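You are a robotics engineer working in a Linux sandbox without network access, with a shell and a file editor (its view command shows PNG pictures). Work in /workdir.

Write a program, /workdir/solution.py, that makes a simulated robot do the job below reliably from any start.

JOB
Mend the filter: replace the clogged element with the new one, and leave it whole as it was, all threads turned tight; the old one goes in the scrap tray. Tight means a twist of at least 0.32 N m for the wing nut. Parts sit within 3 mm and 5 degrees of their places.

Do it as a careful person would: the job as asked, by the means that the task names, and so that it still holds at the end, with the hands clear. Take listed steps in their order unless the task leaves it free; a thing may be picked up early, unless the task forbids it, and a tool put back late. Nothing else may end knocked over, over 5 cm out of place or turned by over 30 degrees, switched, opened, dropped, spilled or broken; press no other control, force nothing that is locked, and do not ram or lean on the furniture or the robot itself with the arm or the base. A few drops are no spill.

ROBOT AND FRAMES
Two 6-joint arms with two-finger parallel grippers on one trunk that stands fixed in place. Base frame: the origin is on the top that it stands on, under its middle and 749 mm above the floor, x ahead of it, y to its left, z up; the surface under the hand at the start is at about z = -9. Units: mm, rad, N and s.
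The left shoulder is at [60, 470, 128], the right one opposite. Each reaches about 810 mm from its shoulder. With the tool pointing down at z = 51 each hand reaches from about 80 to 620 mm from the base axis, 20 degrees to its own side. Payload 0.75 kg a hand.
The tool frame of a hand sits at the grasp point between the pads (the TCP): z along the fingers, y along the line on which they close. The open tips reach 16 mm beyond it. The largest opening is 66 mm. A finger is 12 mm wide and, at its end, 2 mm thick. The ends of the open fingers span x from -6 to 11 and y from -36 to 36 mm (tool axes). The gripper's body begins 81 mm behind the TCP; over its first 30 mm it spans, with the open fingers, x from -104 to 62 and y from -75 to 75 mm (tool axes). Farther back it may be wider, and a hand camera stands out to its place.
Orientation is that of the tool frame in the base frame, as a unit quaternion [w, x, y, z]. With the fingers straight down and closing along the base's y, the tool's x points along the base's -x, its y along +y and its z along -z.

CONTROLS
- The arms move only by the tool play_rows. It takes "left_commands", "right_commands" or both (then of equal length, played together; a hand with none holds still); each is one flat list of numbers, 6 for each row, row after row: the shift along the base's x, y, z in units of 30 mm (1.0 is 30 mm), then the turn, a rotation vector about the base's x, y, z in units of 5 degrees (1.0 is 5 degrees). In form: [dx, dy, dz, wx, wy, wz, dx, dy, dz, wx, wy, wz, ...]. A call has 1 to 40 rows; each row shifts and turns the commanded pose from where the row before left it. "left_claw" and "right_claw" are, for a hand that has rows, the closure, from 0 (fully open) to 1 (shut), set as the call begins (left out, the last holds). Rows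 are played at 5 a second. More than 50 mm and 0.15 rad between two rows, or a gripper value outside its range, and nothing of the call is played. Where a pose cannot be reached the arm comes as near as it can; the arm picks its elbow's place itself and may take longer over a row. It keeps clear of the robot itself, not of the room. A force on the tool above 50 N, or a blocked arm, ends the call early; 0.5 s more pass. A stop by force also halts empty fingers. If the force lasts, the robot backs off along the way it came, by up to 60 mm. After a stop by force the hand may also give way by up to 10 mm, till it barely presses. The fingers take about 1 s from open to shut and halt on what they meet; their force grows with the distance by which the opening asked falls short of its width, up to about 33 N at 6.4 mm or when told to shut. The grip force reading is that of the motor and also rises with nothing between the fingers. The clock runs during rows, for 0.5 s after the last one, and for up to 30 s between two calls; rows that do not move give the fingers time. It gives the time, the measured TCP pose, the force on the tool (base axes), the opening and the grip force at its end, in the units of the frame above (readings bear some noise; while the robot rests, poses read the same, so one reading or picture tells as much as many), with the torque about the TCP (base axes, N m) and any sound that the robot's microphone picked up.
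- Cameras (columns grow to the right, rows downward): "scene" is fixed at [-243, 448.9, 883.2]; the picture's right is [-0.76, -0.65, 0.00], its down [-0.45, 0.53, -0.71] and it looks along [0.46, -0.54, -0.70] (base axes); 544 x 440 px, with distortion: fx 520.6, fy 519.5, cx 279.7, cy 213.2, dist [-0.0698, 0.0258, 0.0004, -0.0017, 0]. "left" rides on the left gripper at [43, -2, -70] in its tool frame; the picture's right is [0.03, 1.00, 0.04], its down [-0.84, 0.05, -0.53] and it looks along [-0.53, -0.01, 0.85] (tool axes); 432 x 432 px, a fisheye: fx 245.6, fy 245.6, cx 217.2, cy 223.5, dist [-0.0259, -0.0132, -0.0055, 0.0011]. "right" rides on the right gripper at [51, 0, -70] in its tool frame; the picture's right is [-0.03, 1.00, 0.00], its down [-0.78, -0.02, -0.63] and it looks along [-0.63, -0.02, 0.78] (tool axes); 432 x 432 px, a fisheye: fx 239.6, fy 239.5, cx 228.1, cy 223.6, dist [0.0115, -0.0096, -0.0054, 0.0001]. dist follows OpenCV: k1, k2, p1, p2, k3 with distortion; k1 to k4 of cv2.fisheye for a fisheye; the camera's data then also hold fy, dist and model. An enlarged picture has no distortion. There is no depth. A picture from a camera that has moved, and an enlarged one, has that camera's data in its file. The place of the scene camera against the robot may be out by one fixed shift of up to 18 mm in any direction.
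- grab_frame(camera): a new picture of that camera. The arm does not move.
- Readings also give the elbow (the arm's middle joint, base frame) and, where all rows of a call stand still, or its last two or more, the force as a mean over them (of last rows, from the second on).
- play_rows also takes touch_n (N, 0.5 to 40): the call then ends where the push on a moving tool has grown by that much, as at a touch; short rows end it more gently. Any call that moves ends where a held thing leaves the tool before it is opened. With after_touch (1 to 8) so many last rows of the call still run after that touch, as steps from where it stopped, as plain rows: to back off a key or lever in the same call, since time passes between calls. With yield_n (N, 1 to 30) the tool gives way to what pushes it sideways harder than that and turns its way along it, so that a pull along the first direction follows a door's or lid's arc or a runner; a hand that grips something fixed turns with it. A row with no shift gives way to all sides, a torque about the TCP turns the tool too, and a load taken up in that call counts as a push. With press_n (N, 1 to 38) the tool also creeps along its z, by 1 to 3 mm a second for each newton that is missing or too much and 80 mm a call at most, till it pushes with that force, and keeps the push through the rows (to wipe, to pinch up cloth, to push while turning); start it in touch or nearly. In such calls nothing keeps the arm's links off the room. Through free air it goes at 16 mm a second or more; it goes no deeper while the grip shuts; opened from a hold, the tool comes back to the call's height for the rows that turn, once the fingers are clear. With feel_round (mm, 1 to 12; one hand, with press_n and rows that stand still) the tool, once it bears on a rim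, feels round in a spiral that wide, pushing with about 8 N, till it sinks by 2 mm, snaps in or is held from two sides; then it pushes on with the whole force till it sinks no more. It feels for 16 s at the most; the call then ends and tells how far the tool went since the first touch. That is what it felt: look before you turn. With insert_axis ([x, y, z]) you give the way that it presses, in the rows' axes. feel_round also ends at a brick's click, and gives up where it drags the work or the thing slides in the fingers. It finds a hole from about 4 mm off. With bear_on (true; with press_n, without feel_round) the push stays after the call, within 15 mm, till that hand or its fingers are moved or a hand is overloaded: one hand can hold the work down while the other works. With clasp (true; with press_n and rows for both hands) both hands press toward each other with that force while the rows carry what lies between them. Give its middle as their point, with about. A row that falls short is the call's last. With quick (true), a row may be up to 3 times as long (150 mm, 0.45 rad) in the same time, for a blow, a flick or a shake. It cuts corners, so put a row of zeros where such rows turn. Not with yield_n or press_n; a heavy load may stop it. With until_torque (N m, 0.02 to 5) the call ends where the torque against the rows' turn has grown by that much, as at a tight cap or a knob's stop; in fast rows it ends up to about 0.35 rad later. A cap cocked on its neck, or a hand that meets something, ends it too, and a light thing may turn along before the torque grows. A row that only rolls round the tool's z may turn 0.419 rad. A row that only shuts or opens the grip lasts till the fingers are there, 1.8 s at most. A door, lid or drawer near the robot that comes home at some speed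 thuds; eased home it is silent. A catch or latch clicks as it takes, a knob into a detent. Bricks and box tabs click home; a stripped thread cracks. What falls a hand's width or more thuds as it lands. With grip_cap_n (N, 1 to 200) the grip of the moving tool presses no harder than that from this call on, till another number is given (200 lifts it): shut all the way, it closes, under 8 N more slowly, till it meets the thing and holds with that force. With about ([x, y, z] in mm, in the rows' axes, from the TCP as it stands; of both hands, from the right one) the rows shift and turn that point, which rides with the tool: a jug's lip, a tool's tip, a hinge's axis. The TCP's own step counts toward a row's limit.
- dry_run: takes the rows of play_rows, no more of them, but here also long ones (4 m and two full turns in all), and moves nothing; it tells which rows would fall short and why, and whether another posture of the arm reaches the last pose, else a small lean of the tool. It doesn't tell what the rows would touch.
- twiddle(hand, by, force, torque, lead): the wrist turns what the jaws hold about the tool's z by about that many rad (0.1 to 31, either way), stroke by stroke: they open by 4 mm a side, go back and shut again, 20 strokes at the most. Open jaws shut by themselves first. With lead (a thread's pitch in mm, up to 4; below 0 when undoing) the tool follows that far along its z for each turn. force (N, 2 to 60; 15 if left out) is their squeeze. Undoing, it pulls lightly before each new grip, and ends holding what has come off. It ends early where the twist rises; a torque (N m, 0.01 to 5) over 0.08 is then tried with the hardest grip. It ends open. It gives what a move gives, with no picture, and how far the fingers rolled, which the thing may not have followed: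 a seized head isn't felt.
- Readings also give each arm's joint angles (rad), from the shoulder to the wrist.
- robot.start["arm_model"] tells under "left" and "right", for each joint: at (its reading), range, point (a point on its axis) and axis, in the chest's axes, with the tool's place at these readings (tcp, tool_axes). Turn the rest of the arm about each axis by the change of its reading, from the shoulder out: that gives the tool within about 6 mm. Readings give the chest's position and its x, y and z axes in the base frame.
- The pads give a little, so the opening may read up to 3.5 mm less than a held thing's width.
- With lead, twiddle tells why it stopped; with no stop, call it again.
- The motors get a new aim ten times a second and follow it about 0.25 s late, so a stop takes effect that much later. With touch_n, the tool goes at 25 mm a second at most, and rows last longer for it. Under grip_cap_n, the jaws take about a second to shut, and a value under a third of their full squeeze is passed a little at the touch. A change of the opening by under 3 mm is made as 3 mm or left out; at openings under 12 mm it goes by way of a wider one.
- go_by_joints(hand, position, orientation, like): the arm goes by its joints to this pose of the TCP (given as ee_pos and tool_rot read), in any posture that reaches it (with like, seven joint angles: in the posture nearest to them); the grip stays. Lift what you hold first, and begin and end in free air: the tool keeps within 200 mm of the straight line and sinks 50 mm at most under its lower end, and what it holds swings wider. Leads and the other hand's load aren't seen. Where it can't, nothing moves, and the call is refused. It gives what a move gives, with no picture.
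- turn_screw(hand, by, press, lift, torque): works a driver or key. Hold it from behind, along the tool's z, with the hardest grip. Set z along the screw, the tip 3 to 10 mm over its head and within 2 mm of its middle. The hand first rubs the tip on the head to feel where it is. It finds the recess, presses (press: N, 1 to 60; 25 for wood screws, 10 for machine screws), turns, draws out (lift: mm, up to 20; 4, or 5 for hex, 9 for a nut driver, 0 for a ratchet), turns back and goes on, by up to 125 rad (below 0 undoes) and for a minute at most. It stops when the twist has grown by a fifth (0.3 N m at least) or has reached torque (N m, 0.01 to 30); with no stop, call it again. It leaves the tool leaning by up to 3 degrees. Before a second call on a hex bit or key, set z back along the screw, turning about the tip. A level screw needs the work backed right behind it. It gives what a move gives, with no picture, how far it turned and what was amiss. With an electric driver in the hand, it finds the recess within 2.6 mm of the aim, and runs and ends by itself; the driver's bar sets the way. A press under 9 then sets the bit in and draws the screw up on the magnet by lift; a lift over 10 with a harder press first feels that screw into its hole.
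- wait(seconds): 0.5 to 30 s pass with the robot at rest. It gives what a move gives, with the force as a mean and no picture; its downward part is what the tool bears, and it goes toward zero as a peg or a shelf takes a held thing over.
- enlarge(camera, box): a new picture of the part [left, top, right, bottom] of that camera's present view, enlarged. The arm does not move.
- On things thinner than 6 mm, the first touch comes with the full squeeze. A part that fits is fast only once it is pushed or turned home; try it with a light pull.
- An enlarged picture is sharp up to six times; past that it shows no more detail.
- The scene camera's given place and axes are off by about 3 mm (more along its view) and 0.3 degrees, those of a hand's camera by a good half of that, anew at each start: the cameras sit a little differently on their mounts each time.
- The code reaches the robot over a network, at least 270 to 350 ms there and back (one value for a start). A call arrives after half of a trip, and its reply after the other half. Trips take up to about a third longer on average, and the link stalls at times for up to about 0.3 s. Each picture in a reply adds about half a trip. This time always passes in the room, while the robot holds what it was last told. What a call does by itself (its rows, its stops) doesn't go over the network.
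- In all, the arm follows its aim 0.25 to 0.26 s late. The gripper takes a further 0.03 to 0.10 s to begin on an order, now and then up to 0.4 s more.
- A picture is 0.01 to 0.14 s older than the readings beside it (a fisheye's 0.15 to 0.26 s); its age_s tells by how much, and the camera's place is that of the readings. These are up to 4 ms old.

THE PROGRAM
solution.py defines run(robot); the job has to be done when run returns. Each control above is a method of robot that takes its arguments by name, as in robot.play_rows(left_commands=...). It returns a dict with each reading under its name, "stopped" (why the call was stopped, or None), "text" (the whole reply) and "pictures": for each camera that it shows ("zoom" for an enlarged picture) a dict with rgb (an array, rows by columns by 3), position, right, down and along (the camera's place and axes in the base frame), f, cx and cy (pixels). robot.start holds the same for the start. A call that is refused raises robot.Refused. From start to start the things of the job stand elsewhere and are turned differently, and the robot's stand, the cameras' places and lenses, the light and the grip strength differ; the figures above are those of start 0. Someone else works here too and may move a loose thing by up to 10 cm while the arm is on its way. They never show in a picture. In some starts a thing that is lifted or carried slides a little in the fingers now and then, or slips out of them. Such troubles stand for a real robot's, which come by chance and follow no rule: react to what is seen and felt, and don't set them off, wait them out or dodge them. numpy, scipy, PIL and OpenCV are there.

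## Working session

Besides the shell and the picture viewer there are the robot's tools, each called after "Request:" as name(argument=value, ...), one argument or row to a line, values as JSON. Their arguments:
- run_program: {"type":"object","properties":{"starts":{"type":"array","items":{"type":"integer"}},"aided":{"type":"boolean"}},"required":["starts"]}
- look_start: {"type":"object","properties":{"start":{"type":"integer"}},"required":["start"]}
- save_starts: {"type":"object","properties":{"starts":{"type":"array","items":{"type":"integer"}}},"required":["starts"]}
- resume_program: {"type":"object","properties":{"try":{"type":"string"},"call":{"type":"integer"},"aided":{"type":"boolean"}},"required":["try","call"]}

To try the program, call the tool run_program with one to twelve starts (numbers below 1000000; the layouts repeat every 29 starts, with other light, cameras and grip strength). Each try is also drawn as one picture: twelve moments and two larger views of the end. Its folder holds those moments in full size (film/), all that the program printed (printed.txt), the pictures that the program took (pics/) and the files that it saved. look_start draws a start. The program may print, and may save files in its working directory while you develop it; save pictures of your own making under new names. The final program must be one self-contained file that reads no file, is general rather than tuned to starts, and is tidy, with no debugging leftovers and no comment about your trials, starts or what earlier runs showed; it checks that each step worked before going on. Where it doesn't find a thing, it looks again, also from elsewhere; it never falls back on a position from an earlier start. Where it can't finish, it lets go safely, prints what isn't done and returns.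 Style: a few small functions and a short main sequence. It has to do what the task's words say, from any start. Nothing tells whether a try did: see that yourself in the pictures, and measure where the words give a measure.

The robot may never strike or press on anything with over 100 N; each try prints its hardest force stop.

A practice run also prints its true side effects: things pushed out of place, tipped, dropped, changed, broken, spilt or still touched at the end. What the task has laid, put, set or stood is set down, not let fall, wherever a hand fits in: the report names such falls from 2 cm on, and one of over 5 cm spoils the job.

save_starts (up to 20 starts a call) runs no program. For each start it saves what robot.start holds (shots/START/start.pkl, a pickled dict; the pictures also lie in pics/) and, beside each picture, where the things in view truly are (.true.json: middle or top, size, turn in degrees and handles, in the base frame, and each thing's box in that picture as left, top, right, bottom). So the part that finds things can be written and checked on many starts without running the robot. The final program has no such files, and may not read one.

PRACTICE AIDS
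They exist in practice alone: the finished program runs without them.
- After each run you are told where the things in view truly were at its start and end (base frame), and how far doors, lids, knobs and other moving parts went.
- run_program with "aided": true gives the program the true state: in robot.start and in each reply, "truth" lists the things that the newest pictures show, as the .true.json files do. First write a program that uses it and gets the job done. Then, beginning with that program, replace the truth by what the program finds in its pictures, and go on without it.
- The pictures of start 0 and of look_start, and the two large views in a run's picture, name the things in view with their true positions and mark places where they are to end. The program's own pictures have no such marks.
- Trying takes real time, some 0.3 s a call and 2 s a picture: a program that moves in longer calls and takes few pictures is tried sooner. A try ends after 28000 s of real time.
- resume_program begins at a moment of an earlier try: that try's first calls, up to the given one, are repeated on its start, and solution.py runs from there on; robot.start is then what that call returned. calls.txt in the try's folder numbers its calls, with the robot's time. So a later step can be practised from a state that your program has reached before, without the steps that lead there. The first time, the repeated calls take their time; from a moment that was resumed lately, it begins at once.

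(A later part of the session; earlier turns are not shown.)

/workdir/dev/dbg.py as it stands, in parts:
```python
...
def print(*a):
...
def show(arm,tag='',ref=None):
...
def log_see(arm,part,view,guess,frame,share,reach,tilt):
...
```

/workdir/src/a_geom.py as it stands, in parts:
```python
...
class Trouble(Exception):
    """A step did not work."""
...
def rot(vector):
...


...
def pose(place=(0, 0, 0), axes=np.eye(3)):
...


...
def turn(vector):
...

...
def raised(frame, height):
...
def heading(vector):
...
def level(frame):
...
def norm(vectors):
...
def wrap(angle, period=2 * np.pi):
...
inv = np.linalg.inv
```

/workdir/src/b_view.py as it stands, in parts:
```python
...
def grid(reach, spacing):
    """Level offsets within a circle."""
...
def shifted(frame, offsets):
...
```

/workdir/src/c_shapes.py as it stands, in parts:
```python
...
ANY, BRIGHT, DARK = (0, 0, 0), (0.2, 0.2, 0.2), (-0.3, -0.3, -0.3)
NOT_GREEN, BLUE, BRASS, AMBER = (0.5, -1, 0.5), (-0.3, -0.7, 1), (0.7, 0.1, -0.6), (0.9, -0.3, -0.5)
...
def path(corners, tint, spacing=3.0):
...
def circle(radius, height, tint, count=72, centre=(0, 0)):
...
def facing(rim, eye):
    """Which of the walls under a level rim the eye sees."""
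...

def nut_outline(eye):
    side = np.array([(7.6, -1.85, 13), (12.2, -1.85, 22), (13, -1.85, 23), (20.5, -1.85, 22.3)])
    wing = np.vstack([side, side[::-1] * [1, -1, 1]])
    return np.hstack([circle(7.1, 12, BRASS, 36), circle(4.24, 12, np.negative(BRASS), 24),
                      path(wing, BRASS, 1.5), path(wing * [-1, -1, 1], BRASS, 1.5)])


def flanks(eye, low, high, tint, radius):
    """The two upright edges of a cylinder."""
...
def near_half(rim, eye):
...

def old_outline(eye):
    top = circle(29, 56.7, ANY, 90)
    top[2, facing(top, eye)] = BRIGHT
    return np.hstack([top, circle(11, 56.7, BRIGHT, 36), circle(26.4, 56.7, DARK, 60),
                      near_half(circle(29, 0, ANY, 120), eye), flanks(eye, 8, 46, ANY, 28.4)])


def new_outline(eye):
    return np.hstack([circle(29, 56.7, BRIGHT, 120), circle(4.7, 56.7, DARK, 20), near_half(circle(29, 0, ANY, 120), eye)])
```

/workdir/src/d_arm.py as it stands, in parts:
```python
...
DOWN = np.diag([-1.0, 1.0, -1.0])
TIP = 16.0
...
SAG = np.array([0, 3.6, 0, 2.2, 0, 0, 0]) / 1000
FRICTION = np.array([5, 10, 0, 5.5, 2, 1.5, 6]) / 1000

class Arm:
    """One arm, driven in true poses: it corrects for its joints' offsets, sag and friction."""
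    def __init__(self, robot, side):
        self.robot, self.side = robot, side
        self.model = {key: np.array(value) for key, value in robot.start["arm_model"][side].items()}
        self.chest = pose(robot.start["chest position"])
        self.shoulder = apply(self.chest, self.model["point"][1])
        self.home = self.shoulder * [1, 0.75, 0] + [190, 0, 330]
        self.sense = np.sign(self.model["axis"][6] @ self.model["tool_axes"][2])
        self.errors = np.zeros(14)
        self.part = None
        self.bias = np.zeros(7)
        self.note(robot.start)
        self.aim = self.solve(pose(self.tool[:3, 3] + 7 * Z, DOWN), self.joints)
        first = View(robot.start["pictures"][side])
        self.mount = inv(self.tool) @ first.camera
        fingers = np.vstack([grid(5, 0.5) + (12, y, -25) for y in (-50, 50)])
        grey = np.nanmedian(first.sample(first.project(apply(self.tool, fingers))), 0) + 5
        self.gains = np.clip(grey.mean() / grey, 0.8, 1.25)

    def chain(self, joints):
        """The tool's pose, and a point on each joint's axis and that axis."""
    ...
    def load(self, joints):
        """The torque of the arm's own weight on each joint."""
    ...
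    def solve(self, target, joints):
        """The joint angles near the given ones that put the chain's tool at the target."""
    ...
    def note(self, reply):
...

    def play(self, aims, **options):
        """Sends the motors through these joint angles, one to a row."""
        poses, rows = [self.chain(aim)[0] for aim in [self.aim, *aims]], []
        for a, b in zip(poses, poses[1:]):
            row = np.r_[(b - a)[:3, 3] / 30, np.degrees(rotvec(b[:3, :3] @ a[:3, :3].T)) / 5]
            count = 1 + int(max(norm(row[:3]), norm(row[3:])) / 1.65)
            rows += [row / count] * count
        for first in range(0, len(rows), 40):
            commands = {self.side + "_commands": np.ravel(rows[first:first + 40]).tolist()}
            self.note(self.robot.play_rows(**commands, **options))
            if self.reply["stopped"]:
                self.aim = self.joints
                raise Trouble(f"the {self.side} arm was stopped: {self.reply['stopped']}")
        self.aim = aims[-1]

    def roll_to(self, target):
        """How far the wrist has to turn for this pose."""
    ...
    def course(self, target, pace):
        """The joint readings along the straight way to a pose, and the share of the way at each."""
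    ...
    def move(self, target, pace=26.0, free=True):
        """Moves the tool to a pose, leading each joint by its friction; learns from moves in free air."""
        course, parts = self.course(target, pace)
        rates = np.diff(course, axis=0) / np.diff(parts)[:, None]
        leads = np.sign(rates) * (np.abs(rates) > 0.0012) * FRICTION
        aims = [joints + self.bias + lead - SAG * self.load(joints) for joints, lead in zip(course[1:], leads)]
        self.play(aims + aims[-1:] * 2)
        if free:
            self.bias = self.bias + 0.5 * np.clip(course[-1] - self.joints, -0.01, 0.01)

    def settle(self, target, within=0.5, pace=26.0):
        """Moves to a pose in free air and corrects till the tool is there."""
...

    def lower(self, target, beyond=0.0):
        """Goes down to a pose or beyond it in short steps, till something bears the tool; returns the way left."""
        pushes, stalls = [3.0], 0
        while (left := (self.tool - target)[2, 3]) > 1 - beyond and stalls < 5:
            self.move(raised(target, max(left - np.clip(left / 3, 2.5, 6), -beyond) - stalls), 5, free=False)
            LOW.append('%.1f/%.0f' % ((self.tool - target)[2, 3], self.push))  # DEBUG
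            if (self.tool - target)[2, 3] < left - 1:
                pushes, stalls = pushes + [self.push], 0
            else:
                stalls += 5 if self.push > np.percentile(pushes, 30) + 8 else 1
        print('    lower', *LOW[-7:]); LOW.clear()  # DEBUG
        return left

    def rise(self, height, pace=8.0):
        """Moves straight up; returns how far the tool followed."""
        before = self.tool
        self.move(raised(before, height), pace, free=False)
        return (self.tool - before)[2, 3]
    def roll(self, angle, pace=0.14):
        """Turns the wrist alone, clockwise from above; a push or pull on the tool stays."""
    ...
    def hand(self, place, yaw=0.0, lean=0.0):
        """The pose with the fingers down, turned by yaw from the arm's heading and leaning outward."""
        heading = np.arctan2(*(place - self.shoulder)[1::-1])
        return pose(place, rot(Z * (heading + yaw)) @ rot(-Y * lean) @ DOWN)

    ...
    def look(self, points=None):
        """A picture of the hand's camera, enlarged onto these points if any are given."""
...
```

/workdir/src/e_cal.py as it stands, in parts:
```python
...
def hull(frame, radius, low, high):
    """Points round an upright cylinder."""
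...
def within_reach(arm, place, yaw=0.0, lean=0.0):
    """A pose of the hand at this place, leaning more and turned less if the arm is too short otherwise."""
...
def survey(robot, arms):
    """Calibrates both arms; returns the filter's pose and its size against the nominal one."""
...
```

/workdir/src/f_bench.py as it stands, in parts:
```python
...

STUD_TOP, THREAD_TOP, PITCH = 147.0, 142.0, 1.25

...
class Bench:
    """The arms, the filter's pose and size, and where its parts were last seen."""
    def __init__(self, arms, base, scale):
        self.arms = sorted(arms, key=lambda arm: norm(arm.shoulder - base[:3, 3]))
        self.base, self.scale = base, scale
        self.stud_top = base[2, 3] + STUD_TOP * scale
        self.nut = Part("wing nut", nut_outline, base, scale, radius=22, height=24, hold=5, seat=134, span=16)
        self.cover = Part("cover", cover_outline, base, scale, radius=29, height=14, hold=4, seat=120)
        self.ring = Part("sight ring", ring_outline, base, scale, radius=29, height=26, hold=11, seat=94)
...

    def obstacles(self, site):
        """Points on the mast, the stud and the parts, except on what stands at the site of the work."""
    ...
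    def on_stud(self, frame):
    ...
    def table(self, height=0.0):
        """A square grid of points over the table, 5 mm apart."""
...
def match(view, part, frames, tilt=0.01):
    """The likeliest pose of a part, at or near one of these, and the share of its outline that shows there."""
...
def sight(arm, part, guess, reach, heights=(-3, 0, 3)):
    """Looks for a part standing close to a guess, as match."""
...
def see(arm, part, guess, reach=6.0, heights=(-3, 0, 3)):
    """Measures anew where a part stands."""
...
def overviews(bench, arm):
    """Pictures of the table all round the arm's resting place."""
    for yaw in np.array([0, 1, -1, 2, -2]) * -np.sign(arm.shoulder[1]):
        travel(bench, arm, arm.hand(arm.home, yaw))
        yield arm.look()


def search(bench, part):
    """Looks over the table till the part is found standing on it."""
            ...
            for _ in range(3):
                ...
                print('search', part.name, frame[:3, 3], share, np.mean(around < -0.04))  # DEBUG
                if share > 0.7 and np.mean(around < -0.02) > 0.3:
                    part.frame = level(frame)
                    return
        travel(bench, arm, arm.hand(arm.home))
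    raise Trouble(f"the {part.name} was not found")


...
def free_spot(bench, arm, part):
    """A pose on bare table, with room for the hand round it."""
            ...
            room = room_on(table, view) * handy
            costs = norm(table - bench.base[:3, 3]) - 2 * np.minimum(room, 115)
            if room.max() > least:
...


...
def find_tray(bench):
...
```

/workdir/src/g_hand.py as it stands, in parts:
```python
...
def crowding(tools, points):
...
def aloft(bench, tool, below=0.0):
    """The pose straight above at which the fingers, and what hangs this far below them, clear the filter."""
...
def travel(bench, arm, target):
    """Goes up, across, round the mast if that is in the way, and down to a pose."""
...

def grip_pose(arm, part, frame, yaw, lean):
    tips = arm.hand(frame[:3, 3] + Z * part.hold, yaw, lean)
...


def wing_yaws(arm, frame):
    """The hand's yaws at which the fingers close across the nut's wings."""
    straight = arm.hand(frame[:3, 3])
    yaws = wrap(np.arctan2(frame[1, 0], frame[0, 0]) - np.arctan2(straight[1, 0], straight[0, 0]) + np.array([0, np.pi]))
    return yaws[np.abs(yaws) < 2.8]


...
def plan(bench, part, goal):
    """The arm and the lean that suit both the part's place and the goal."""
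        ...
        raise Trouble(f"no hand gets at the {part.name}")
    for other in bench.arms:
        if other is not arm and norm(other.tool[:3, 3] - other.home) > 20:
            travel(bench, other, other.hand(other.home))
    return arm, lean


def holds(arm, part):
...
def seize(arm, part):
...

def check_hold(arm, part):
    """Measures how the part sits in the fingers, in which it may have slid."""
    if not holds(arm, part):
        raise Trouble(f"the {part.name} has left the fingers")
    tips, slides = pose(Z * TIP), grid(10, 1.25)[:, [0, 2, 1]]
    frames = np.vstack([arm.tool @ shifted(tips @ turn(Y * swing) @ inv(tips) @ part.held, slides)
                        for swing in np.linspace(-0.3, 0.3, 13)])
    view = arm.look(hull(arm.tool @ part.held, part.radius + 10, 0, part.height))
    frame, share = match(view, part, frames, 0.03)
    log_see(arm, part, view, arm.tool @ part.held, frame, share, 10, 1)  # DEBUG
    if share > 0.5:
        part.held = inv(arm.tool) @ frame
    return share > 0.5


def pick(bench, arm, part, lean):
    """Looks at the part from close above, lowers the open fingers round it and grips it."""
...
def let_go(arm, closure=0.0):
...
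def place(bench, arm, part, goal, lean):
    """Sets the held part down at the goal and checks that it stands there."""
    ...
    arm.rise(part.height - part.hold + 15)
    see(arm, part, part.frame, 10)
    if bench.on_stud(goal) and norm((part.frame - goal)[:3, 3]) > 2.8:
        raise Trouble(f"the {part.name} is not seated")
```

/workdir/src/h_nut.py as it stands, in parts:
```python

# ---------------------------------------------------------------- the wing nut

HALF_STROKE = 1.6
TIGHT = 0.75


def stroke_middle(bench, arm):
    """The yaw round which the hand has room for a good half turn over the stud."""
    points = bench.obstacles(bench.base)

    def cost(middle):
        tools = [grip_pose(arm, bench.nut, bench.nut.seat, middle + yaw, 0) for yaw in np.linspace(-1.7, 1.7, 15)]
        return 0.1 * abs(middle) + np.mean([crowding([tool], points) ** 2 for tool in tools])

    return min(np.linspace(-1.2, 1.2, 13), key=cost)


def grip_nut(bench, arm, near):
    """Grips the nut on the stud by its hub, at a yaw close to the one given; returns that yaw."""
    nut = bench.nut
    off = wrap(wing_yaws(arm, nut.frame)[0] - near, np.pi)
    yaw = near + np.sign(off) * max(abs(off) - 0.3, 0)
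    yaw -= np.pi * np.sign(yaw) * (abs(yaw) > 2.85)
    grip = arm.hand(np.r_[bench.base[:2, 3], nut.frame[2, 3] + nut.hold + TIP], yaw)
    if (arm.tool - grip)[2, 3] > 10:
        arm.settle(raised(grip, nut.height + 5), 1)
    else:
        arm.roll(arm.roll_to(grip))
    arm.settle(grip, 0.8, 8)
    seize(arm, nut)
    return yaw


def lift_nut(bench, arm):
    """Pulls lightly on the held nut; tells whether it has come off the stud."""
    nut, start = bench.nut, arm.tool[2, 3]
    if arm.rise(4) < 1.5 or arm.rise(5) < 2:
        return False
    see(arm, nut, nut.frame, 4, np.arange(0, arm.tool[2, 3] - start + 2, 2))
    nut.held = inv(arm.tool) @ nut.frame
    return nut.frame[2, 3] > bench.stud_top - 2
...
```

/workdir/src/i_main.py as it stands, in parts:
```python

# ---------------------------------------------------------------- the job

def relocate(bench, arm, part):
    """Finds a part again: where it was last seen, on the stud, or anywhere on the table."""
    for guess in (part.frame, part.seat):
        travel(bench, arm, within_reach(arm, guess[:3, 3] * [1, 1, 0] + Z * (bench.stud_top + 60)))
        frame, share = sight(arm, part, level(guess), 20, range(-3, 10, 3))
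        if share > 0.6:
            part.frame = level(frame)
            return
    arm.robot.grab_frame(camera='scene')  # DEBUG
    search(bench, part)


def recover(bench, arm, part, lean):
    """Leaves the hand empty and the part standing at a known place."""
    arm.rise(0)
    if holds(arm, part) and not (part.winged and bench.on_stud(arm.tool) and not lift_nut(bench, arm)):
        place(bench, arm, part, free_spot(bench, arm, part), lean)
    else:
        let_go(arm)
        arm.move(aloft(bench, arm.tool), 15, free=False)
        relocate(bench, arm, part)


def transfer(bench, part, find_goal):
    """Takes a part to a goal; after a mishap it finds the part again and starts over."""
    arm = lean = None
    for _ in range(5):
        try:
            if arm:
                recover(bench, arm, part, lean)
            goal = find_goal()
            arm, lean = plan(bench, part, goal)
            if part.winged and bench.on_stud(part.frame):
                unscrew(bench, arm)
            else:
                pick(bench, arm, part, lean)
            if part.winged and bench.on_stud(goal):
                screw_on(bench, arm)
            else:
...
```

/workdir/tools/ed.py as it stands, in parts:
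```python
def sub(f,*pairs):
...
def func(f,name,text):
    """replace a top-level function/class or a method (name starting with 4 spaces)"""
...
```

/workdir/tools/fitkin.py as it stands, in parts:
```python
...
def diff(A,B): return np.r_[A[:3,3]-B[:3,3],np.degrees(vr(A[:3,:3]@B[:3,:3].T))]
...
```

```bash
cd /workdir; cp -r src /tmp/src017; cat > /tmp/p.py <<'E'
import sys;sys.path.insert(0,'/workdir/tools')
from ed import *
func('src/c_shapes.py','nut_outline','''
def wing_outline(eye, way):
    profile = np.array([(7.7, 14.4), (12.15, 23.45), (13.95, 24.2), (19.5, 24.45), (21.2, 21.7), (21.8, 15.4)])
    side, half_turn = np.insert(profile, 1, -1.85, 1), np.array([way, way, 1])
    seen = np.flatnonzero(((eye * half_turn - side[1:]) * np.cross(np.diff(side, axis=0), Y)).sum(1) > 0)
    side = side[seen.min(initial=2):seen.max(initial=2) + 2]
    return path(np.vstack([side, side[::-1] * [1, -1, 1]]) * half_turn, BRASS, 1.5)


def nut_outline(eye):
    foot = near_half(circle(9.4, 0, BRASS, 36), eye)
    return np.hstack([circle(7.1, 13.4, BRASS, 36), circle(4.35, 13.4, np.negative(BRASS), 24),
                      foot[:, np.abs(foot[0, :, 1]) > 3], wing_outline(eye, 1), wing_outline(eye, -1)])
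''')
func('src/c_shapes.py','old_outline','''
def element_outline(eye, rim, pleats):
    top = circle(29, 56.7, rim, 90)
    top[2, facing(top, eye)] = BRIGHT
    return np.hstack([top, circle(26.25, 57.8, pleats, 48), circle(11, 57.8, np.negative(pleats), 30),
                      circle(5.15, 54.7, DARK, 16), near_half(circle(29, 1.3, ANY, 90), eye),
                      flanks(eye, 8, 46, ANY, 28.5)])


def old_outline(eye):
    return element_outline(eye, ANY, DARK)
''')
func('src/c_shapes.py','new_outline','''
def new_outline(eye):
    return element_outline(eye, BRIGHT, BRASS)
''')
sub('src/d_arm.py','[5, 10, 0, 5.5, 2, 1.5, 6]','[5.2, 9, 0, 6.5, 0.7, 1, 4.5]',
'''        self.aim = self.solve(pose(self.tool[:3, 3] + 7 * Z, DOWN), self.joints)
''','''        self.hold_still()
''',
'''    def play(self, aims, **options):''','''    def hold_still(self):
        """Commands the present pose outright, so that the rows that follow start from a known command."""
        self.aim = self.joints - SAG * self.load(self.joints)
        tool = self.chain(self.aim)[0]
        orientation = np.roll(Rotation.from_matrix(tool[:3, :3]).as_quat(), 1)
        self.note(self.robot.go_by_joints(hand=self.side, position=tool[:3, 3].tolist(),
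                                          orientation=orientation.tolist(), like=self.aim.tolist()))

    def play(self, aims, **options):''',
'''            if self.reply["stopped"]:
                self.aim = self.joints
                raise Trouble(f"the {self.side} arm was stopped: {self.reply['stopped']}")''',
'''            if reason := self.reply["stopped"]:
                self.hold_still()
                raise Trouble(reason)''',
'self.bias = self.bias + 0.5 * np.clip(course[-1] - self.joints, -0.01, 0.01)','self.bias = np.clip(self.bias + 0.4 * (course[-1] - self.joints), -0.012, 0.012)',
'''        heading = np.arctan2(*(place - self.shoulder)[1::-1])
        return pose(place, rot(Z * (heading + yaw)) @ rot(-Y * lean) @ DOWN)''','''        return pose(place, rot(Z * (heading(place - self.shoulder) + yaw)) @ rot(-Y * lean) @ DOWN)''')
func('src/d_arm.py','    lower','''
    def lower(self, target, beyond=0.0):
        """Goes down to a pose or beyond it in short steps, till something bears the tool; returns the way left."""
        pushes, lead, left = [3.0], 0.0, (self.tool - target)[2, 3]
        while left > 1 - beyond and lead < 8:
            before, wanted = left, max(left - np.clip(left / 3, 2.5, 6), -beyond)
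            self.move(raised(target, wanted - lead), 5, free=False)
            left = (self.tool - target)[2, 3]
            LOW.append('%.1f/%.0f/%.0f' % (left, self.push, lead))  # DEBUG
            if left < before - 1:
                pushes.append(self.push)
            elif self.push > np.percentile(pushes, 30) + 7:
                break
            lead = max(0, lead + 0.4 * (left - wanted))
        print('    lower', *LOW[-7:]); LOW.clear()  # DEBUG
        return left
''')
sub('src/f_bench.py','STUD_TOP, THREAD_TOP, PITCH = 147.0, 142.0, 1.25','STUD_TOP, THREAD_TOP = 147.0, 140.6',
'radius=22, height=24, hold=5, seat=134, span=16','radius=22, height=24, hold=2, seat=132.6, span=18',
'''share > 0.7 and np.mean(around < -0.02) > 0.3''','''share > 0.7 and np.mean((around < -0.02) | (around > 0.15)) > 0.3''',
'''costs = norm(table - bench.base[:3, 3]) - 2 * np.minimum(room, 115)''','''costs = norm(table - bench.base[:3, 3]) - 2 * np.minimum(room, 115) - np.minimum(table[..., 0], 130)''')
func('src/g_hand.py','grip_pose','''
def grip_pose(arm, part, frame, yaw, lean=0.0):
    tips = arm.hand(frame[:3, 3] + Z * part.hold, yaw, lean)
    return tips @ pose((-1.5 if part.winged else -3.4, 0, -TIP))
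''')
func('src/g_hand.py','wing_yaws','''
def wing_yaws(arm, frame):
    """The hand's yaws at which the fingers close across the nut's wings."""
    yaws = wrap(heading(frame[:, 0]) - heading(frame[:3, 3] - arm.shoulder) + np.array([0, np.pi]))
    return yaws[np.abs(yaws) < 2.8]
''')
func('src/g_hand.py','check_hold','''
def check_hold(arm, part):
    """Measures how the part sits in the fingers, in which it may have slid."""
    if not holds(arm, part):
        raise Trouble(f"the {part.name} has left the fingers")
    tips, slides = pose(Z * TIP), grid(10, 1.25)[:, [0, 2, 1]]
    frames = np.vstack([arm.tool @ shifted(tips @ turn(Y * swing) @ inv(tips) @ part.held, slides)
                        for swing in np.linspace(-0.3, 0.3, 13)])
    view = arm.look(hull(arm.tool @ part.held, part.radius + 10, -5, part.height))
    kept, slid = match(view, part, (arm.tool @ part.held)[None]), match(view, part, frames, 0.03)
    frame, share = slid if slid[1] > kept[1] + 0.06 else kept
    print('    hold %.2f %.2f' % (kept[1], slid[1]))  # DEBUG
    log_see(arm, part, view, arm.tool @ part.held, frame, share, 10, 1)  # DEBUG
    if share > 0.5:
        part.held = inv(arm.tool) @ frame
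''')
sub('src/g_hand.py','''    see(arm, part, part.frame, 10)
    if bench.on_stud(goal) and norm((part.frame - goal)[:3, 3]) > 2.8:
        raise Trouble(f"the {part.name} is not seated")
''','''    see(arm, part, part.frame, 10)
''')
open('/workdir/src/h_nut.py','w').write('''

# ---------------------------------------------------------------- the wing nut

HALF_STROKE = 1.6
TIGHT = 0.85


def hover_over_nut(bench):
    """Brings the nearer hand over the stud; returns it and the yaw round which it has room for a half turn."""
    arm, nut, points = plan(bench, bench.nut, bench.nut.seat)[0], bench.nut, bench.obstacles(bench.base)

    def cost(middle):
        tools = [grip_pose(arm, nut, nut.seat, middle + yaw) for yaw in np.linspace(-1.7, 1.7, 15)]
        return 0.1 * abs(middle) + np.mean([crowding([tool], points) ** 2 for tool in tools])

    middle = min(np.linspace(-1.2, 1.2, 13), key=cost)
    travel(bench, arm, raised(grip_pose(arm, nut, nut.frame, middle), 35))
    return arm, middle


def grip_nut(bench, arm, near):
    """Turns the open hand to about this yaw, looks at the nut and grips it low on its hub; returns the yaw."""
    nut = bench.nut
    arm.roll(arm.roll_to(arm.hand(arm.tool[:3, 3], near)))
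    see(arm, nut, nut.frame, 4)
    off = wrap(wing_yaws(arm, nut.frame)[0] - near, np.pi)
    yaw = near + np.sign(off) * max(abs(off) - 0.3, 0)
    yaw -= np.pi * np.sign(yaw) * (abs(yaw) > 2.85)
    gap = (nut.frame - nut.seat)[2, 3]
    arm.settle(raised(grip_pose(arm, nut, nut.frame, yaw), 1 - np.clip(gap, 0, 3)), 0.8, 8)
    seize(arm, nut)
    return yaw


def lift_nut(bench, arm):
    """Pulls lightly on the held nut; tells whether it has come off the stud."""
    if arm.rise(4) < 1.5 or arm.rise(5) < 2:
        return False
    check_hold(arm, bench.nut)
    return (arm.tool @ bench.nut.held)[2, 3] > bench.stud_top - 3


def unscrew(bench):
    """Turns the nut off in half turns; ends holding it."""
    arm, middle = hover_over_nut(bench)
    for _ in range(22):
        arm.roll(grip_nut(bench, arm, middle - HALF_STROKE) - middle - HALF_STROKE)
        show(arm, 'off', bench.nut.frame)  # DEBUG
        if (bench.nut.frame - bench.base)[2, 3] > (THREAD_TOP - 2) * bench.scale and lift_nut(bench, arm):
            return
        let_go(arm, 0.1)
    raise Trouble("the wing nut does not come off")


def turn_down(arm, angle, step):
    """Turns the held nut clockwise, in shorter steps once it resists; tells whether it has come tight."""
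    while angle > 0.01:
        arm.roll(min(step, angle))
        angle -= step
        if arm.twist > 0.27:
            show(arm, 'tight')  # DEBUG
            step = 0.04
        if arm.twist > TIGHT:
            return True
    return False


def tighten(bench, nut):
    """Turns the nut down the stud in half turns till it is tight on the cover."""
    shift(bench, nut, on_thread)
    arm, middle = hover_over_nut(bench)
    for stroke in range(22):
        yaw = grip_nut(bench, arm, middle + HALF_STROKE)
        wary = stroke < 2 or (nut.frame - nut.seat)[2, 3] < 2
        arm.rise(-3)
        tight = turn_down(arm, yaw - middle + HALF_STROKE, 0.13 if wary else 0.8)
        show(arm, 'on', nut.frame)  # DEBUG
        let_go(arm, 0.1)
        if tight:
            break
    arm.rise(40)
    see(arm, nut, nut.frame, 4)
    if not tight or (nut.frame - nut.seat)[2, 3] > 2.5:
        shift(bench, nut, aside)
        raise Trouble("the wing nut did not come tight on the cover")
''')
open('/workdir/src/i_main.py','w').write('''

# ---------------------------------------------------------------- the job
# A destination gives the pose to which a part still has to go, or None once it is there.

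def aside(bench, part):
    return free_spot(bench, bench.arms[0], part) if bench.on_stud(part.frame) else None


def in_tray(bench, part):
    tray = find_tray(bench)
    return tray if norm((tray - part.frame)[:3, 3]) > 40 else None


def on_seat(bench, part):
    return part.seat if norm((part.seat - part.frame)[:3, 3]) > 3.5 else None


def on_thread(bench, part):
    start = raised(bench.base, THREAD_TOP * bench.scale)
    return start if not bench.on_stud(part.frame) or (part.frame - start)[2, 3] > 3 else None


def shift(bench, part, destination):
    """Takes a part to its destination and checks that it is there."""
    if (goal := destination(bench, part)) is None:
        return
    arm, lean = plan(bench, part, goal)
    if part.winged and bench.on_stud(part.frame):
        unscrew(bench)
    else:
        pick(bench, arm, part, lean)
    place(bench, arm, part, goal, lean)
    if destination(bench, part) is not None:
        raise Trouble(f"the {part.name} did not come to its place")


def relocate(bench, part):
    """Finds a part again: on the stud, or else anywhere on the table."""
    arm = take_turn(bench, bench.arms[0])
    travel(bench, arm, within_reach(arm, bench.base[:3, 3] + Z * (STUD_TOP * bench.scale + 60)))
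    frame, share = sight(arm, part, part.seat, 4, range(-3, 13, 3))
    arm.robot.grab_frame(camera='scene')  # DEBUG
    if share > 0.6:
        part.frame = level(frame)
    else:
        search(bench, part)


def free_hands(bench):
    """Lets go of a part that is on the stud, sets any other down on the table, and raises the hands."""
    for arm in bench.arms:
        part = arm.part
        if part and holds(arm, part):
            arm.rise(0)
            frame = arm.tool @ part.held
            if not (bench.on_stud(frame) and frame[2, 3] < bench.stud_top - 4):
                lean = np.arccos(min(1, -arm.tool[2, 2]))
                place(bench, arm, part, free_spot(bench, arm, part), lean)
        let_go(arm)
        arm.move(aloft(bench, arm.tool), 15, free=False)


def persist(bench, step, part, *more):
    """Does a step; after a mishap it frees the hands, finds the part again and starts the step over."""
    for attempt in range(7):
        try:
            if attempt:
                free_hands(bench)
                relocate(bench, part)
            return step(bench, part, *more)
        except Trouble as trouble:
            print(f"Trying again: {trouble}")
    free_hands(bench)
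    raise Trouble(f"the {part.name} could not be handled")


def run(robot):
    arms = [Arm(robot, side) for side in ("left", "right")]
    try:
        bench = Bench(arms, *survey(robot, arms))
        search(bench, bench.new)
        for part in (bench.nut, bench.cover, bench.ring):
            persist(bench, shift, part, aside)
        persist(bench, shift, bench.old, in_tray)
        for part in (bench.new, bench.ring, bench.cover):
            persist(bench, shift, part, on_seat)
        persist(bench, tighten, bench.nut)
        take_turn(bench, None)
        print("Done")
    except (Trouble, robot.Refused) as trouble:
        print(f"Not done: {trouble}")
''')
sub('src/g_hand.py','''    for other in bench.arms:
        if other is not arm and norm(other.tool[:3, 3] - other.home) > 20:
            travel(bench, other, other.hand(other.home))
    return arm, lean
''','''    return take_turn(bench, arm), lean
''','''def grip_pose(''','''def take_turn(bench, arm):
    """Sends every other arm out of this one's way."""
    for other in bench.arms:
        if other is not arm and norm(other.tool[:3, 3] - other.home) > 20:
            travel(bench, other, other.hand(other.home))
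    return arm


def grip_pose(''')
sub('src/f_bench.py','''    for yaw in np.array([0, 1, -1, 2, -2])''','''    take_turn(bench, arm)
    for yaw in np.array([0, 1, -1, 2, -2])''','''        travel(bench, arm, arm.hand(arm.home))
    raise Trouble(f"the {part.name} was not found")''','''    raise Trouble(f"the {part.name} was not found")''')
E
python3 /tmp/p.py; sh mk.sh
```

```text
(no output)
```

Request:
run_program(
  starts=[0,1,2,4,5,6,7,8,9,10,11,16],
)

```text
start 0: the program ran to its end; ended at 1259 s after 686 calls; force stops 0; side effects: none; picture: runs/019_start0/film.png
truly, at the start (base frame, mm): new element middle [213.0, -194.0, 21.0], turned -160.0 degrees; sight ring middle [311.0, -165.0, 104.0], turned -86.0 degrees; filter cover middle [311.0, -165.0, 125.0], turned -86.0 degrees; wing nut middle [311.0, -165.0, 148.0], turned 155.0 degrees; clogged element middle [311.0, -165.0, 59.0], turned -86.0 degrees; scrap tray top [182.0, 94.0, -5.0], turned -56.0 degrees; diesel filter box middle [606.0, 526.0, 26.0], turned -118.0 degrees
truly, at the end (base frame, mm): new element middle [311.0, -163.0, 59.0], turned -161.0 degrees; sight ring middle [311.0, -164.0, 104.0], turned -87.0 degrees; filter cover middle [311.0, -163.0, 125.0], turned -85.0 degrees; wing nut middle [311.0, -165.0, 145.0], turned 174.0 degrees; clogged element middle [183.0, 101.0, 25.0], turned -66.0 degrees; scrap tray top [182.0, 94.0, -5.0], turned -56.0 degrees; scrap tray middle [182.0, 94.0, 8.0], turned -56.0 degrees
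Done

start 1: the program ran to its end; ended at 1508 s after 843 calls; force stops 0; side effects: none; picture: runs/019_start1/film.png
truly, at the start (base frame, mm): new element middle [421.0, -239.0, 27.0], turned -70.0 degrees; sight ring middle [333.0, -55.0, 107.0], turned -87.0 degrees; filter cover middle [333.0, -55.0, 128.0], turned -87.0 degrees; wing nut middle [333.0, -55.0, 150.0], turned 118.0 degrees; clogged element middle [333.0, -55.0, 64.0], turned -87.0 degrees; scrap tray top [200.0, 102.0, 1.0], turned -61.0 degrees; scrap tray middle [200.0, 102.0, 14.0], turned -61.0 degrees; leaflet middle [613.0, 57.0, 136.0], turned -73.0 degrees
truly, at the end (base frame, mm): new element middle [334.0, -55.0, 64.0], turned -46.0 degrees; sight ring middle [333.0, -55.0, 107.0], turned -86.0 degrees; filter cover middle [333.0, -56.0, 128.0], turned -87.0 degrees; wing nut middle [333.0, -55.0, 147.0], turned -68.0 degrees; clogged element middle [194.0, 106.0, 31.0], turned -68.0 degrees; scrap tray top [200.0, 102.0, 1.0], turned -61.0 degrees; scrap tray middle [200.0, 102.0, 14.0], turned -61.0 degrees
Done

start 2: the program ran to its end; ended at 1687 s after 882 calls; force stops 0; side effects: none; picture: runs/019_start2/film.png
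truly, at the start (base frame, mm): new element middle [353.0, -245.0, 26.0], turned -103.0 degrees; sight ring middle [302.0, -66.0, 107.0], turned -89.0 degrees; filter cover middle [302.0, -66.0, 128.0], turned -89.0 degrees; wing nut middle [302.0, -66.0, 150.0], turned -176.0 degrees; clogged element middle [302.0, -66.0, 63.0], turned -89.0 degrees; scrap tray top [356.0, 195.0, -1.0], turned -75.0 degrees; scrap tray middle [356.0, 195.0, 12.0], turned -75.0 degrees; leaflet middle [610.0, -15.0, 123.0], turned -94.0 degrees
truly, at the end (base frame, mm): new element middle [303.0, -65.0, 63.0], turned -81.0 degrees; sight ring middle [304.0, -66.0, 107.0], turned -86.0 degrees; filter cover middle [303.0, -66.0, 125.0], turned 128.0 degrees; wing nut middle [302.0, -66.0, 149.0], turned -160.0 degrees; clogged element middle [358.0, 198.0, 29.0], turned -73.0 degrees; scrap tray top [356.0, 195.0, -1.0], turned -75.0 degrees; scrap tray middle [356.0, 195.0, 12.0], turned -75.0 degrees
Trying again: stopped in row 8 (left hand): the held thing left the tool; the commanded pose is now the measured one
Trying again: stopped in row 15 (right hand): the held thing left the tool; the commanded pose is now the measured one
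Done

start 4: the program ran to its end; ended at 1321 s after 744 calls; force stops 0; side effects: none; picture: runs/019_start4/film.png
truly, at the start (base frame, mm): new element middle [189.0, -196.0, 27.0], turned 116.0 degrees; sight ring middle [274.0, -62.0, 108.0], turned -94.0 degrees; filter cover middle [274.0, -62.0, 129.0], turned -94.0 degrees; wing nut middle [274.0, -62.0, 152.0], turned 161.0 degrees; clogged element middle [274.0, -62.0, 64.0], turned -94.0 degrees; scrap tray top [261.0, 171.0, 1.0], turned -64.0 degrees; scrap tray middle [261.0, 171.0, 15.0], turned -64.0 degrees; leaflet middle [529.0, -57.0, 133.0], turned -88.0 degrees
truly, at the end (base frame, mm): new element middle [275.0, -62.0, 64.0], turned 114.0 degrees; sight ring middle [275.0, -62.0, 108.0], turned -94.0 degrees; filter cover middle [274.0, -61.0, 129.0], turned -94.0 degrees; wing nut middle [274.0, -62.0, 150.0], turned 116.0 degrees; clogged element middle [258.0, 169.0, 31.0], turned -86.0 degrees; scrap tray top [261.0, 171.0, 1.0], turned -64.0 degrees; scrap tray middle [261.0, 171.0, 15.0], turned -64.0 degrees
Done

start 5: the program ran to its end; ended at 1377 s after 741 calls; force stops 0; side effects: none; picture: runs/019_start5/film.png
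truly, at the start (base frame, mm): new element middle [191.0, -138.0, 26.0], turned -136.0 degrees; sight ring middle [262.0, 0.0, 104.0], turned -95.0 degrees; filter cover middle [262.0, 0.0, 124.0], turned -95.0 degrees; wing nut middle [262.0, 0.0, 144.0], turned 165.0 degrees; clogged element middle [262.0, 0.0, 62.0], turned -95.0 degrees; scrap tray top [190.0, 220.0, 1.0], turned -114.0 degrees; scrap tray middle [190.0, 220.0, 14.0], turned -114.0 degrees; leaflet middle [506.0, 7.0, 122.0], turned -81.0 degrees
truly, at the end (base frame, mm): new element middle [262.0, 1.0, 62.0], turned -138.0 degrees; sight ring middle [263.0, 0.0, 104.0], turned -95.0 degrees; filter cover middle [261.0, -1.0, 124.0], turned -95.0 degrees; wing nut middle [262.0, 0.0, 143.0], turned 132.0 degrees; clogged element middle [191.0, 221.0, 30.0], turned -91.0 degrees; scrap tray top [191.0, 219.0, 1.0], turned -114.0 degrees; scrap tray middle [191.0, 219.0, 14.0], turned -114.0 degrees
Done

start 6: the program ran to its end; ended at 1346 s after 712 calls; force stops 0; side effects: none; picture: runs/019_start6/film.png
truly, at the start (base frame, mm): new element middle [40.0, -254.0, 19.0], turned -120.0 degrees; sight ring middle [214.0, -70.0, 95.0], turned -93.0 degrees; filter cover middle [214.0, -70.0, 114.0], turned -93.0 degrees; wing nut middle [214.0, -70.0, 135.0], turned 59.0 degrees; clogged element middle [214.0, -70.0, 54.0], turned -93.0 degrees; scrap tray top [145.0, 239.0, -6.0], turned -95.0 degrees; leaflet middle [488.0, -79.0, 127.0], turned -95.0 degrees; scrap tray middle [145.0, 239.0, 7.0], turned -95.0 degrees
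truly, at the end (base frame, mm): new element middle [215.0, -69.0, 54.0], turned -145.0 degrees; sight ring middle [214.0, -69.0, 95.0], turned -93.0 degrees; filter cover middle [214.0, -69.0, 114.0], turned -93.0 degrees; wing nut middle [214.0, -70.0, 133.0], turned -116.0 degrees; clogged element middle [140.0, 233.0, 23.0], turned -91.0 degrees; scrap tray top [145.0, 239.0, -6.0], turned -95.0 degrees; scrap tray middle [145.0, 239.0, 7.0], turned -95.0 degrees; leaflet middle [488.0, -79.0, 127.0], turned -95.0 degrees
Done

start 7: the program ran to its end; ended at 1791 s after 980 calls; force stops 0; side effects: none; picture: runs/019_start7/film.png
truly, at the start (base frame, mm): new element middle [152.0, -165.0, 25.0], turned -155.0 degrees; sight ring middle [126.0, -19.0, 103.0], turned -92.0 degrees; filter cover middle [126.0, -19.0, 123.0], turned -92.0 degrees; wing nut middle [126.0, -19.0, 144.0], turned 69.0 degrees; clogged element middle [126.0, -19.0, 61.0], turned -92.0 degrees; scrap tray top [6.0, 170.0, 0.0], turned -121.0 degrees; leaflet middle [414.0, -88.0, 125.0], turned -91.0 degrees; scrap tray middle [6.0, 170.0, 14.0], turned -121.0 degrees
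truly, at the end (base frame, mm): new element middle [125.0, -19.0, 61.0], turned -152.0 degrees; sight ring middle [126.0, -19.0, 103.0], turned -91.0 degrees; filter cover middle [125.0, -18.0, 123.0], turned -91.0 degrees; wing nut middle [126.0, -19.0, 142.0], turned -78.0 degrees; clogged element middle [7.0, 178.0, 29.0], turned -98.0 degrees; scrap tray top [6.0, 170.0, 0.0], turned -121.0 degrees; leaflet middle [414.0, -88.0, 125.0], turned -91.0 degrees; diesel filter box middle [489.0, 483.0, 31.0], turned -84.0 degrees; scrap tray middle [6.0, 170.0, 14.0], turned -121.0 degrees; test oil bottle middle [503.0, -633.0, 101.0], turned -73.0 degrees
Trying again: the new element is not where it was expected
Done

start 8: the program ran to its end; ended at 1577 s after 855 calls; force stops 0; side effects: none; picture: runs/019_start8/film.png
truly, at the start (base frame, mm): new element middle [79.0, -125.0, 24.0], turned -12.0 degrees; sight ring middle [264.0, -121.0, 100.0], turned -85.0 degrees; filter cover middle [264.0, -121.0, 120.0], turned -85.0 degrees; wing nut middle [264.0, -121.0, 140.0], turned 101.0 degrees; clogged element middle [264.0, -121.0, 59.0], turned -85.0 degrees; scrap tray top [183.0, 126.0, 0.0], turned -87.0 degrees; leaflet middle [525.0, -47.0, 120.0], turned -97.0 degrees; diesel filter box middle [534.0, 558.0, 28.0], turned -44.0 degrees; diesel filter box middle [600.0, 466.0, 28.0], turned -80.0 degrees
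truly, at the end (base frame, mm): new element middle [264.0, -120.0, 59.0], turned -16.0 degrees; sight ring middle [264.0, -121.0, 100.0], turned -83.0 degrees; filter cover middle [264.0, -121.0, 120.0], turned -79.0 degrees; wing nut middle [264.0, -121.0, 138.0], turned -170.0 degrees; clogged element middle [178.0, 132.0, 28.0], turned -67.0 degrees; scrap tray top [183.0, 126.0, 0.0], turned -87.0 degrees; scrap tray middle [183.0, 126.0, 14.0], turned -87.0 degrees
Trying again: stopped in row 8 (right hand): the held thing left the tool; the commanded pose is now the measured one
Done

start 9: the program ran to its end; ended at 1439 s after 773 calls; force stops 0; side effects: none; picture: runs/019_start9/film.png
truly, at the start (base frame, mm): new element middle [122.0, -169.0, 25.0], turned 65.0 degrees; sight ring middle [295.0, -73.0, 109.0], turned -88.0 degrees; filter cover middle [295.0, -73.0, 131.0], turned -88.0 degrees; wing nut middle [295.0, -73.0, 154.0], turned 26.0 degrees; clogged element middle [295.0, -73.0, 64.0], turned -88.0 degrees; scrap tray top [178.0, 194.0, -3.0], turned -75.0 degrees; leaflet middle [603.0, -100.0, 136.0], turned -88.0 degrees; diesel filter box middle [620.0, 469.0, 29.0], turned -130.0 degrees; diesel filter box middle [606.0, 582.0, 29.0], turned -95.0 degrees; scrap tray middle [178.0, 194.0, 10.0], turned -75.0 degrees
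truly, at the end (base frame, mm): new element middle [295.0, -72.0, 64.0], turned 61.0 degrees; sight ring middle [295.0, -73.0, 109.0], turned -88.0 degrees; filter cover middle [295.0, -74.0, 131.0], turned -89.0 degrees; wing nut middle [295.0, -73.0, 152.0], turned 100.0 degrees; clogged element middle [172.0, 194.0, 29.0], turned -89.0 degrees; scrap tray top [178.0, 194.0, -3.0], turned -75.0 degrees; scrap tray middle [178.0, 194.0, 10.0], turned -75.0 degrees
Trying again: the new element is not where it was expected
Done

start 10: the program ran to its end; ended at 1500 s after 827 calls; force stops 0; side effects: none; picture: runs/019_start10/film.png
truly, at the start (base frame, mm): new element middle [137.0, -177.0, 22.0], turned 133.0 degrees; sight ring middle [257.0, -152.0, 97.0], turned -94.0 degrees; filter cover middle [257.0, -152.0, 116.0], turned -94.0 degrees; wing nut middle [257.0, -152.0, 134.0], turned -94.0 degrees; clogged element middle [257.0, -152.0, 57.0], turned -94.0 degrees; scrap tray top [296.0, 211.0, -2.0], turned -150.0 degrees; leaflet middle [457.0, -181.0, 119.0], turned -88.0 degrees; scrap tray middle [296.0, 211.0, 11.0], turned -150.0 degrees
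truly, at the end (base frame, mm): new element middle [256.0, -151.0, 57.0], turned 88.0 degrees; sight ring middle [256.0, -151.0, 97.0], turned -128.0 degrees; filter cover middle [256.0, -150.0, 116.0], turned -131.0 degrees; wing nut middle [257.0, -152.0, 134.0], turned -167.0 degrees; clogged element middle [298.0, 211.0, 26.0], turned -70.0 degrees; scrap tray top [296.0, 211.0, -2.0], turned -150.0 degrees; scrap tray middle [296.0, 211.0, 11.0], turned -150.0 degrees; leaflet middle [457.0, -181.0, 119.0], turned -88.0 degrees
Trying again: stopped in row 8 (left hand): the held thing left the tool; the commanded pose is now the measured one
Done

start 11: the program ran to its end; ended at 1458 s after 771 calls; force stops 0; side effects: none; picture: runs/019_start11/film.png
truly, at the start (base frame, mm): new element middle [54.0, -214.0, 24.0], turned 68.0 degrees; sight ring middle [207.0, -120.0, 97.0], turned -86.0 degrees; filter cover middle [207.0, -120.0, 116.0], turned -86.0 degrees; wing nut middle [207.0, -120.0, 134.0], turned -86.0 degrees; clogged element middle [207.0, -120.0, 58.0], turned -86.0 degrees; scrap tray top [255.0, 147.0, 1.0], turned -86.0 degrees; leaflet middle [485.0, -139.0, 122.0], turned -104.0 degrees; diesel filter box middle [507.0, 571.0, 31.0], turned -85.0 degrees; diesel filter box middle [563.0, 449.0, 31.0], turned -96.0 degrees
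truly, at the end (base frame, mm): new element middle [206.0, -119.0, 58.0], turned 40.0 degrees; sight ring middle [206.0, -120.0, 97.0], turned -92.0 degrees; filter cover middle [206.0, -120.0, 115.0], turned -86.0 degrees; wing nut middle [207.0, -120.0, 133.0], turned 177.0 degrees; clogged element middle [250.0, 149.0, 28.0], turned -70.0 degrees; scrap tray top [255.0, 147.0, 1.0], turned -86.0 degrees; scrap tray middle [255.0, 147.0, 15.0], turned -86.0 degrees; leaflet middle [485.0, -139.0, 122.0], turned -104.0 degrees; diesel filter box middle [563.0, 449.0, 31.0], turned -96.0 degrees; diesel filter box middle [507.0, 571.0, 31.0], turned -85.0 degrees
Done

start 16: the program ran to its end; ended at 1916 s after 1071 calls; force stops 0; side effects: none; picture: runs/019_start16/film.png
truly, at the start (base frame, mm): new element middle [155.0, -274.0, 28.0], turned -106.0 degrees; sight ring middle [235.0, -138.0, 108.0], turned -88.0 degrees; filter cover middle [235.0, -138.0, 128.0], turned -88.0 degrees; wing nut middle [235.0, -138.0, 148.0], turned -88.0 degrees; clogged element middle [235.0, -138.0, 65.0], turned -88.0 degrees; scrap tray top [209.0, 155.0, 3.0], turned -84.0 degrees; diesel filter box middle [577.0, 419.0, 34.0], turned -112.0 degrees; diesel filter box middle [581.0, 539.0, 34.0], turned -100.0 degrees; leaflet middle [492.0, -68.0, 123.0], turned -101.0 degrees
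truly, at the end (base frame, mm): new element middle [234.0, -137.0, 65.0], turned -116.0 degrees; sight ring middle [235.0, -137.0, 108.0], turned -178.0 degrees; filter cover middle [234.0, -138.0, 128.0], turned 179.0 degrees; wing nut middle [235.0, -138.0, 148.0], turned 165.0 degrees; clogged element middle [209.0, 150.0, 32.0], turned -80.0 degrees; scrap tray top [209.0, 155.0, 3.0], turned -84.0 degrees; scrap tray middle [209.0, 155.0, 16.0], turned -84.0 degrees; diesel filter box middle [577.0, 419.0, 34.0], turned -112.0 degrees; leaflet middle [492.0, -68.0, 123.0], turned -101.0 degrees
Trying again: the new element does not go onto the stud
Done
```

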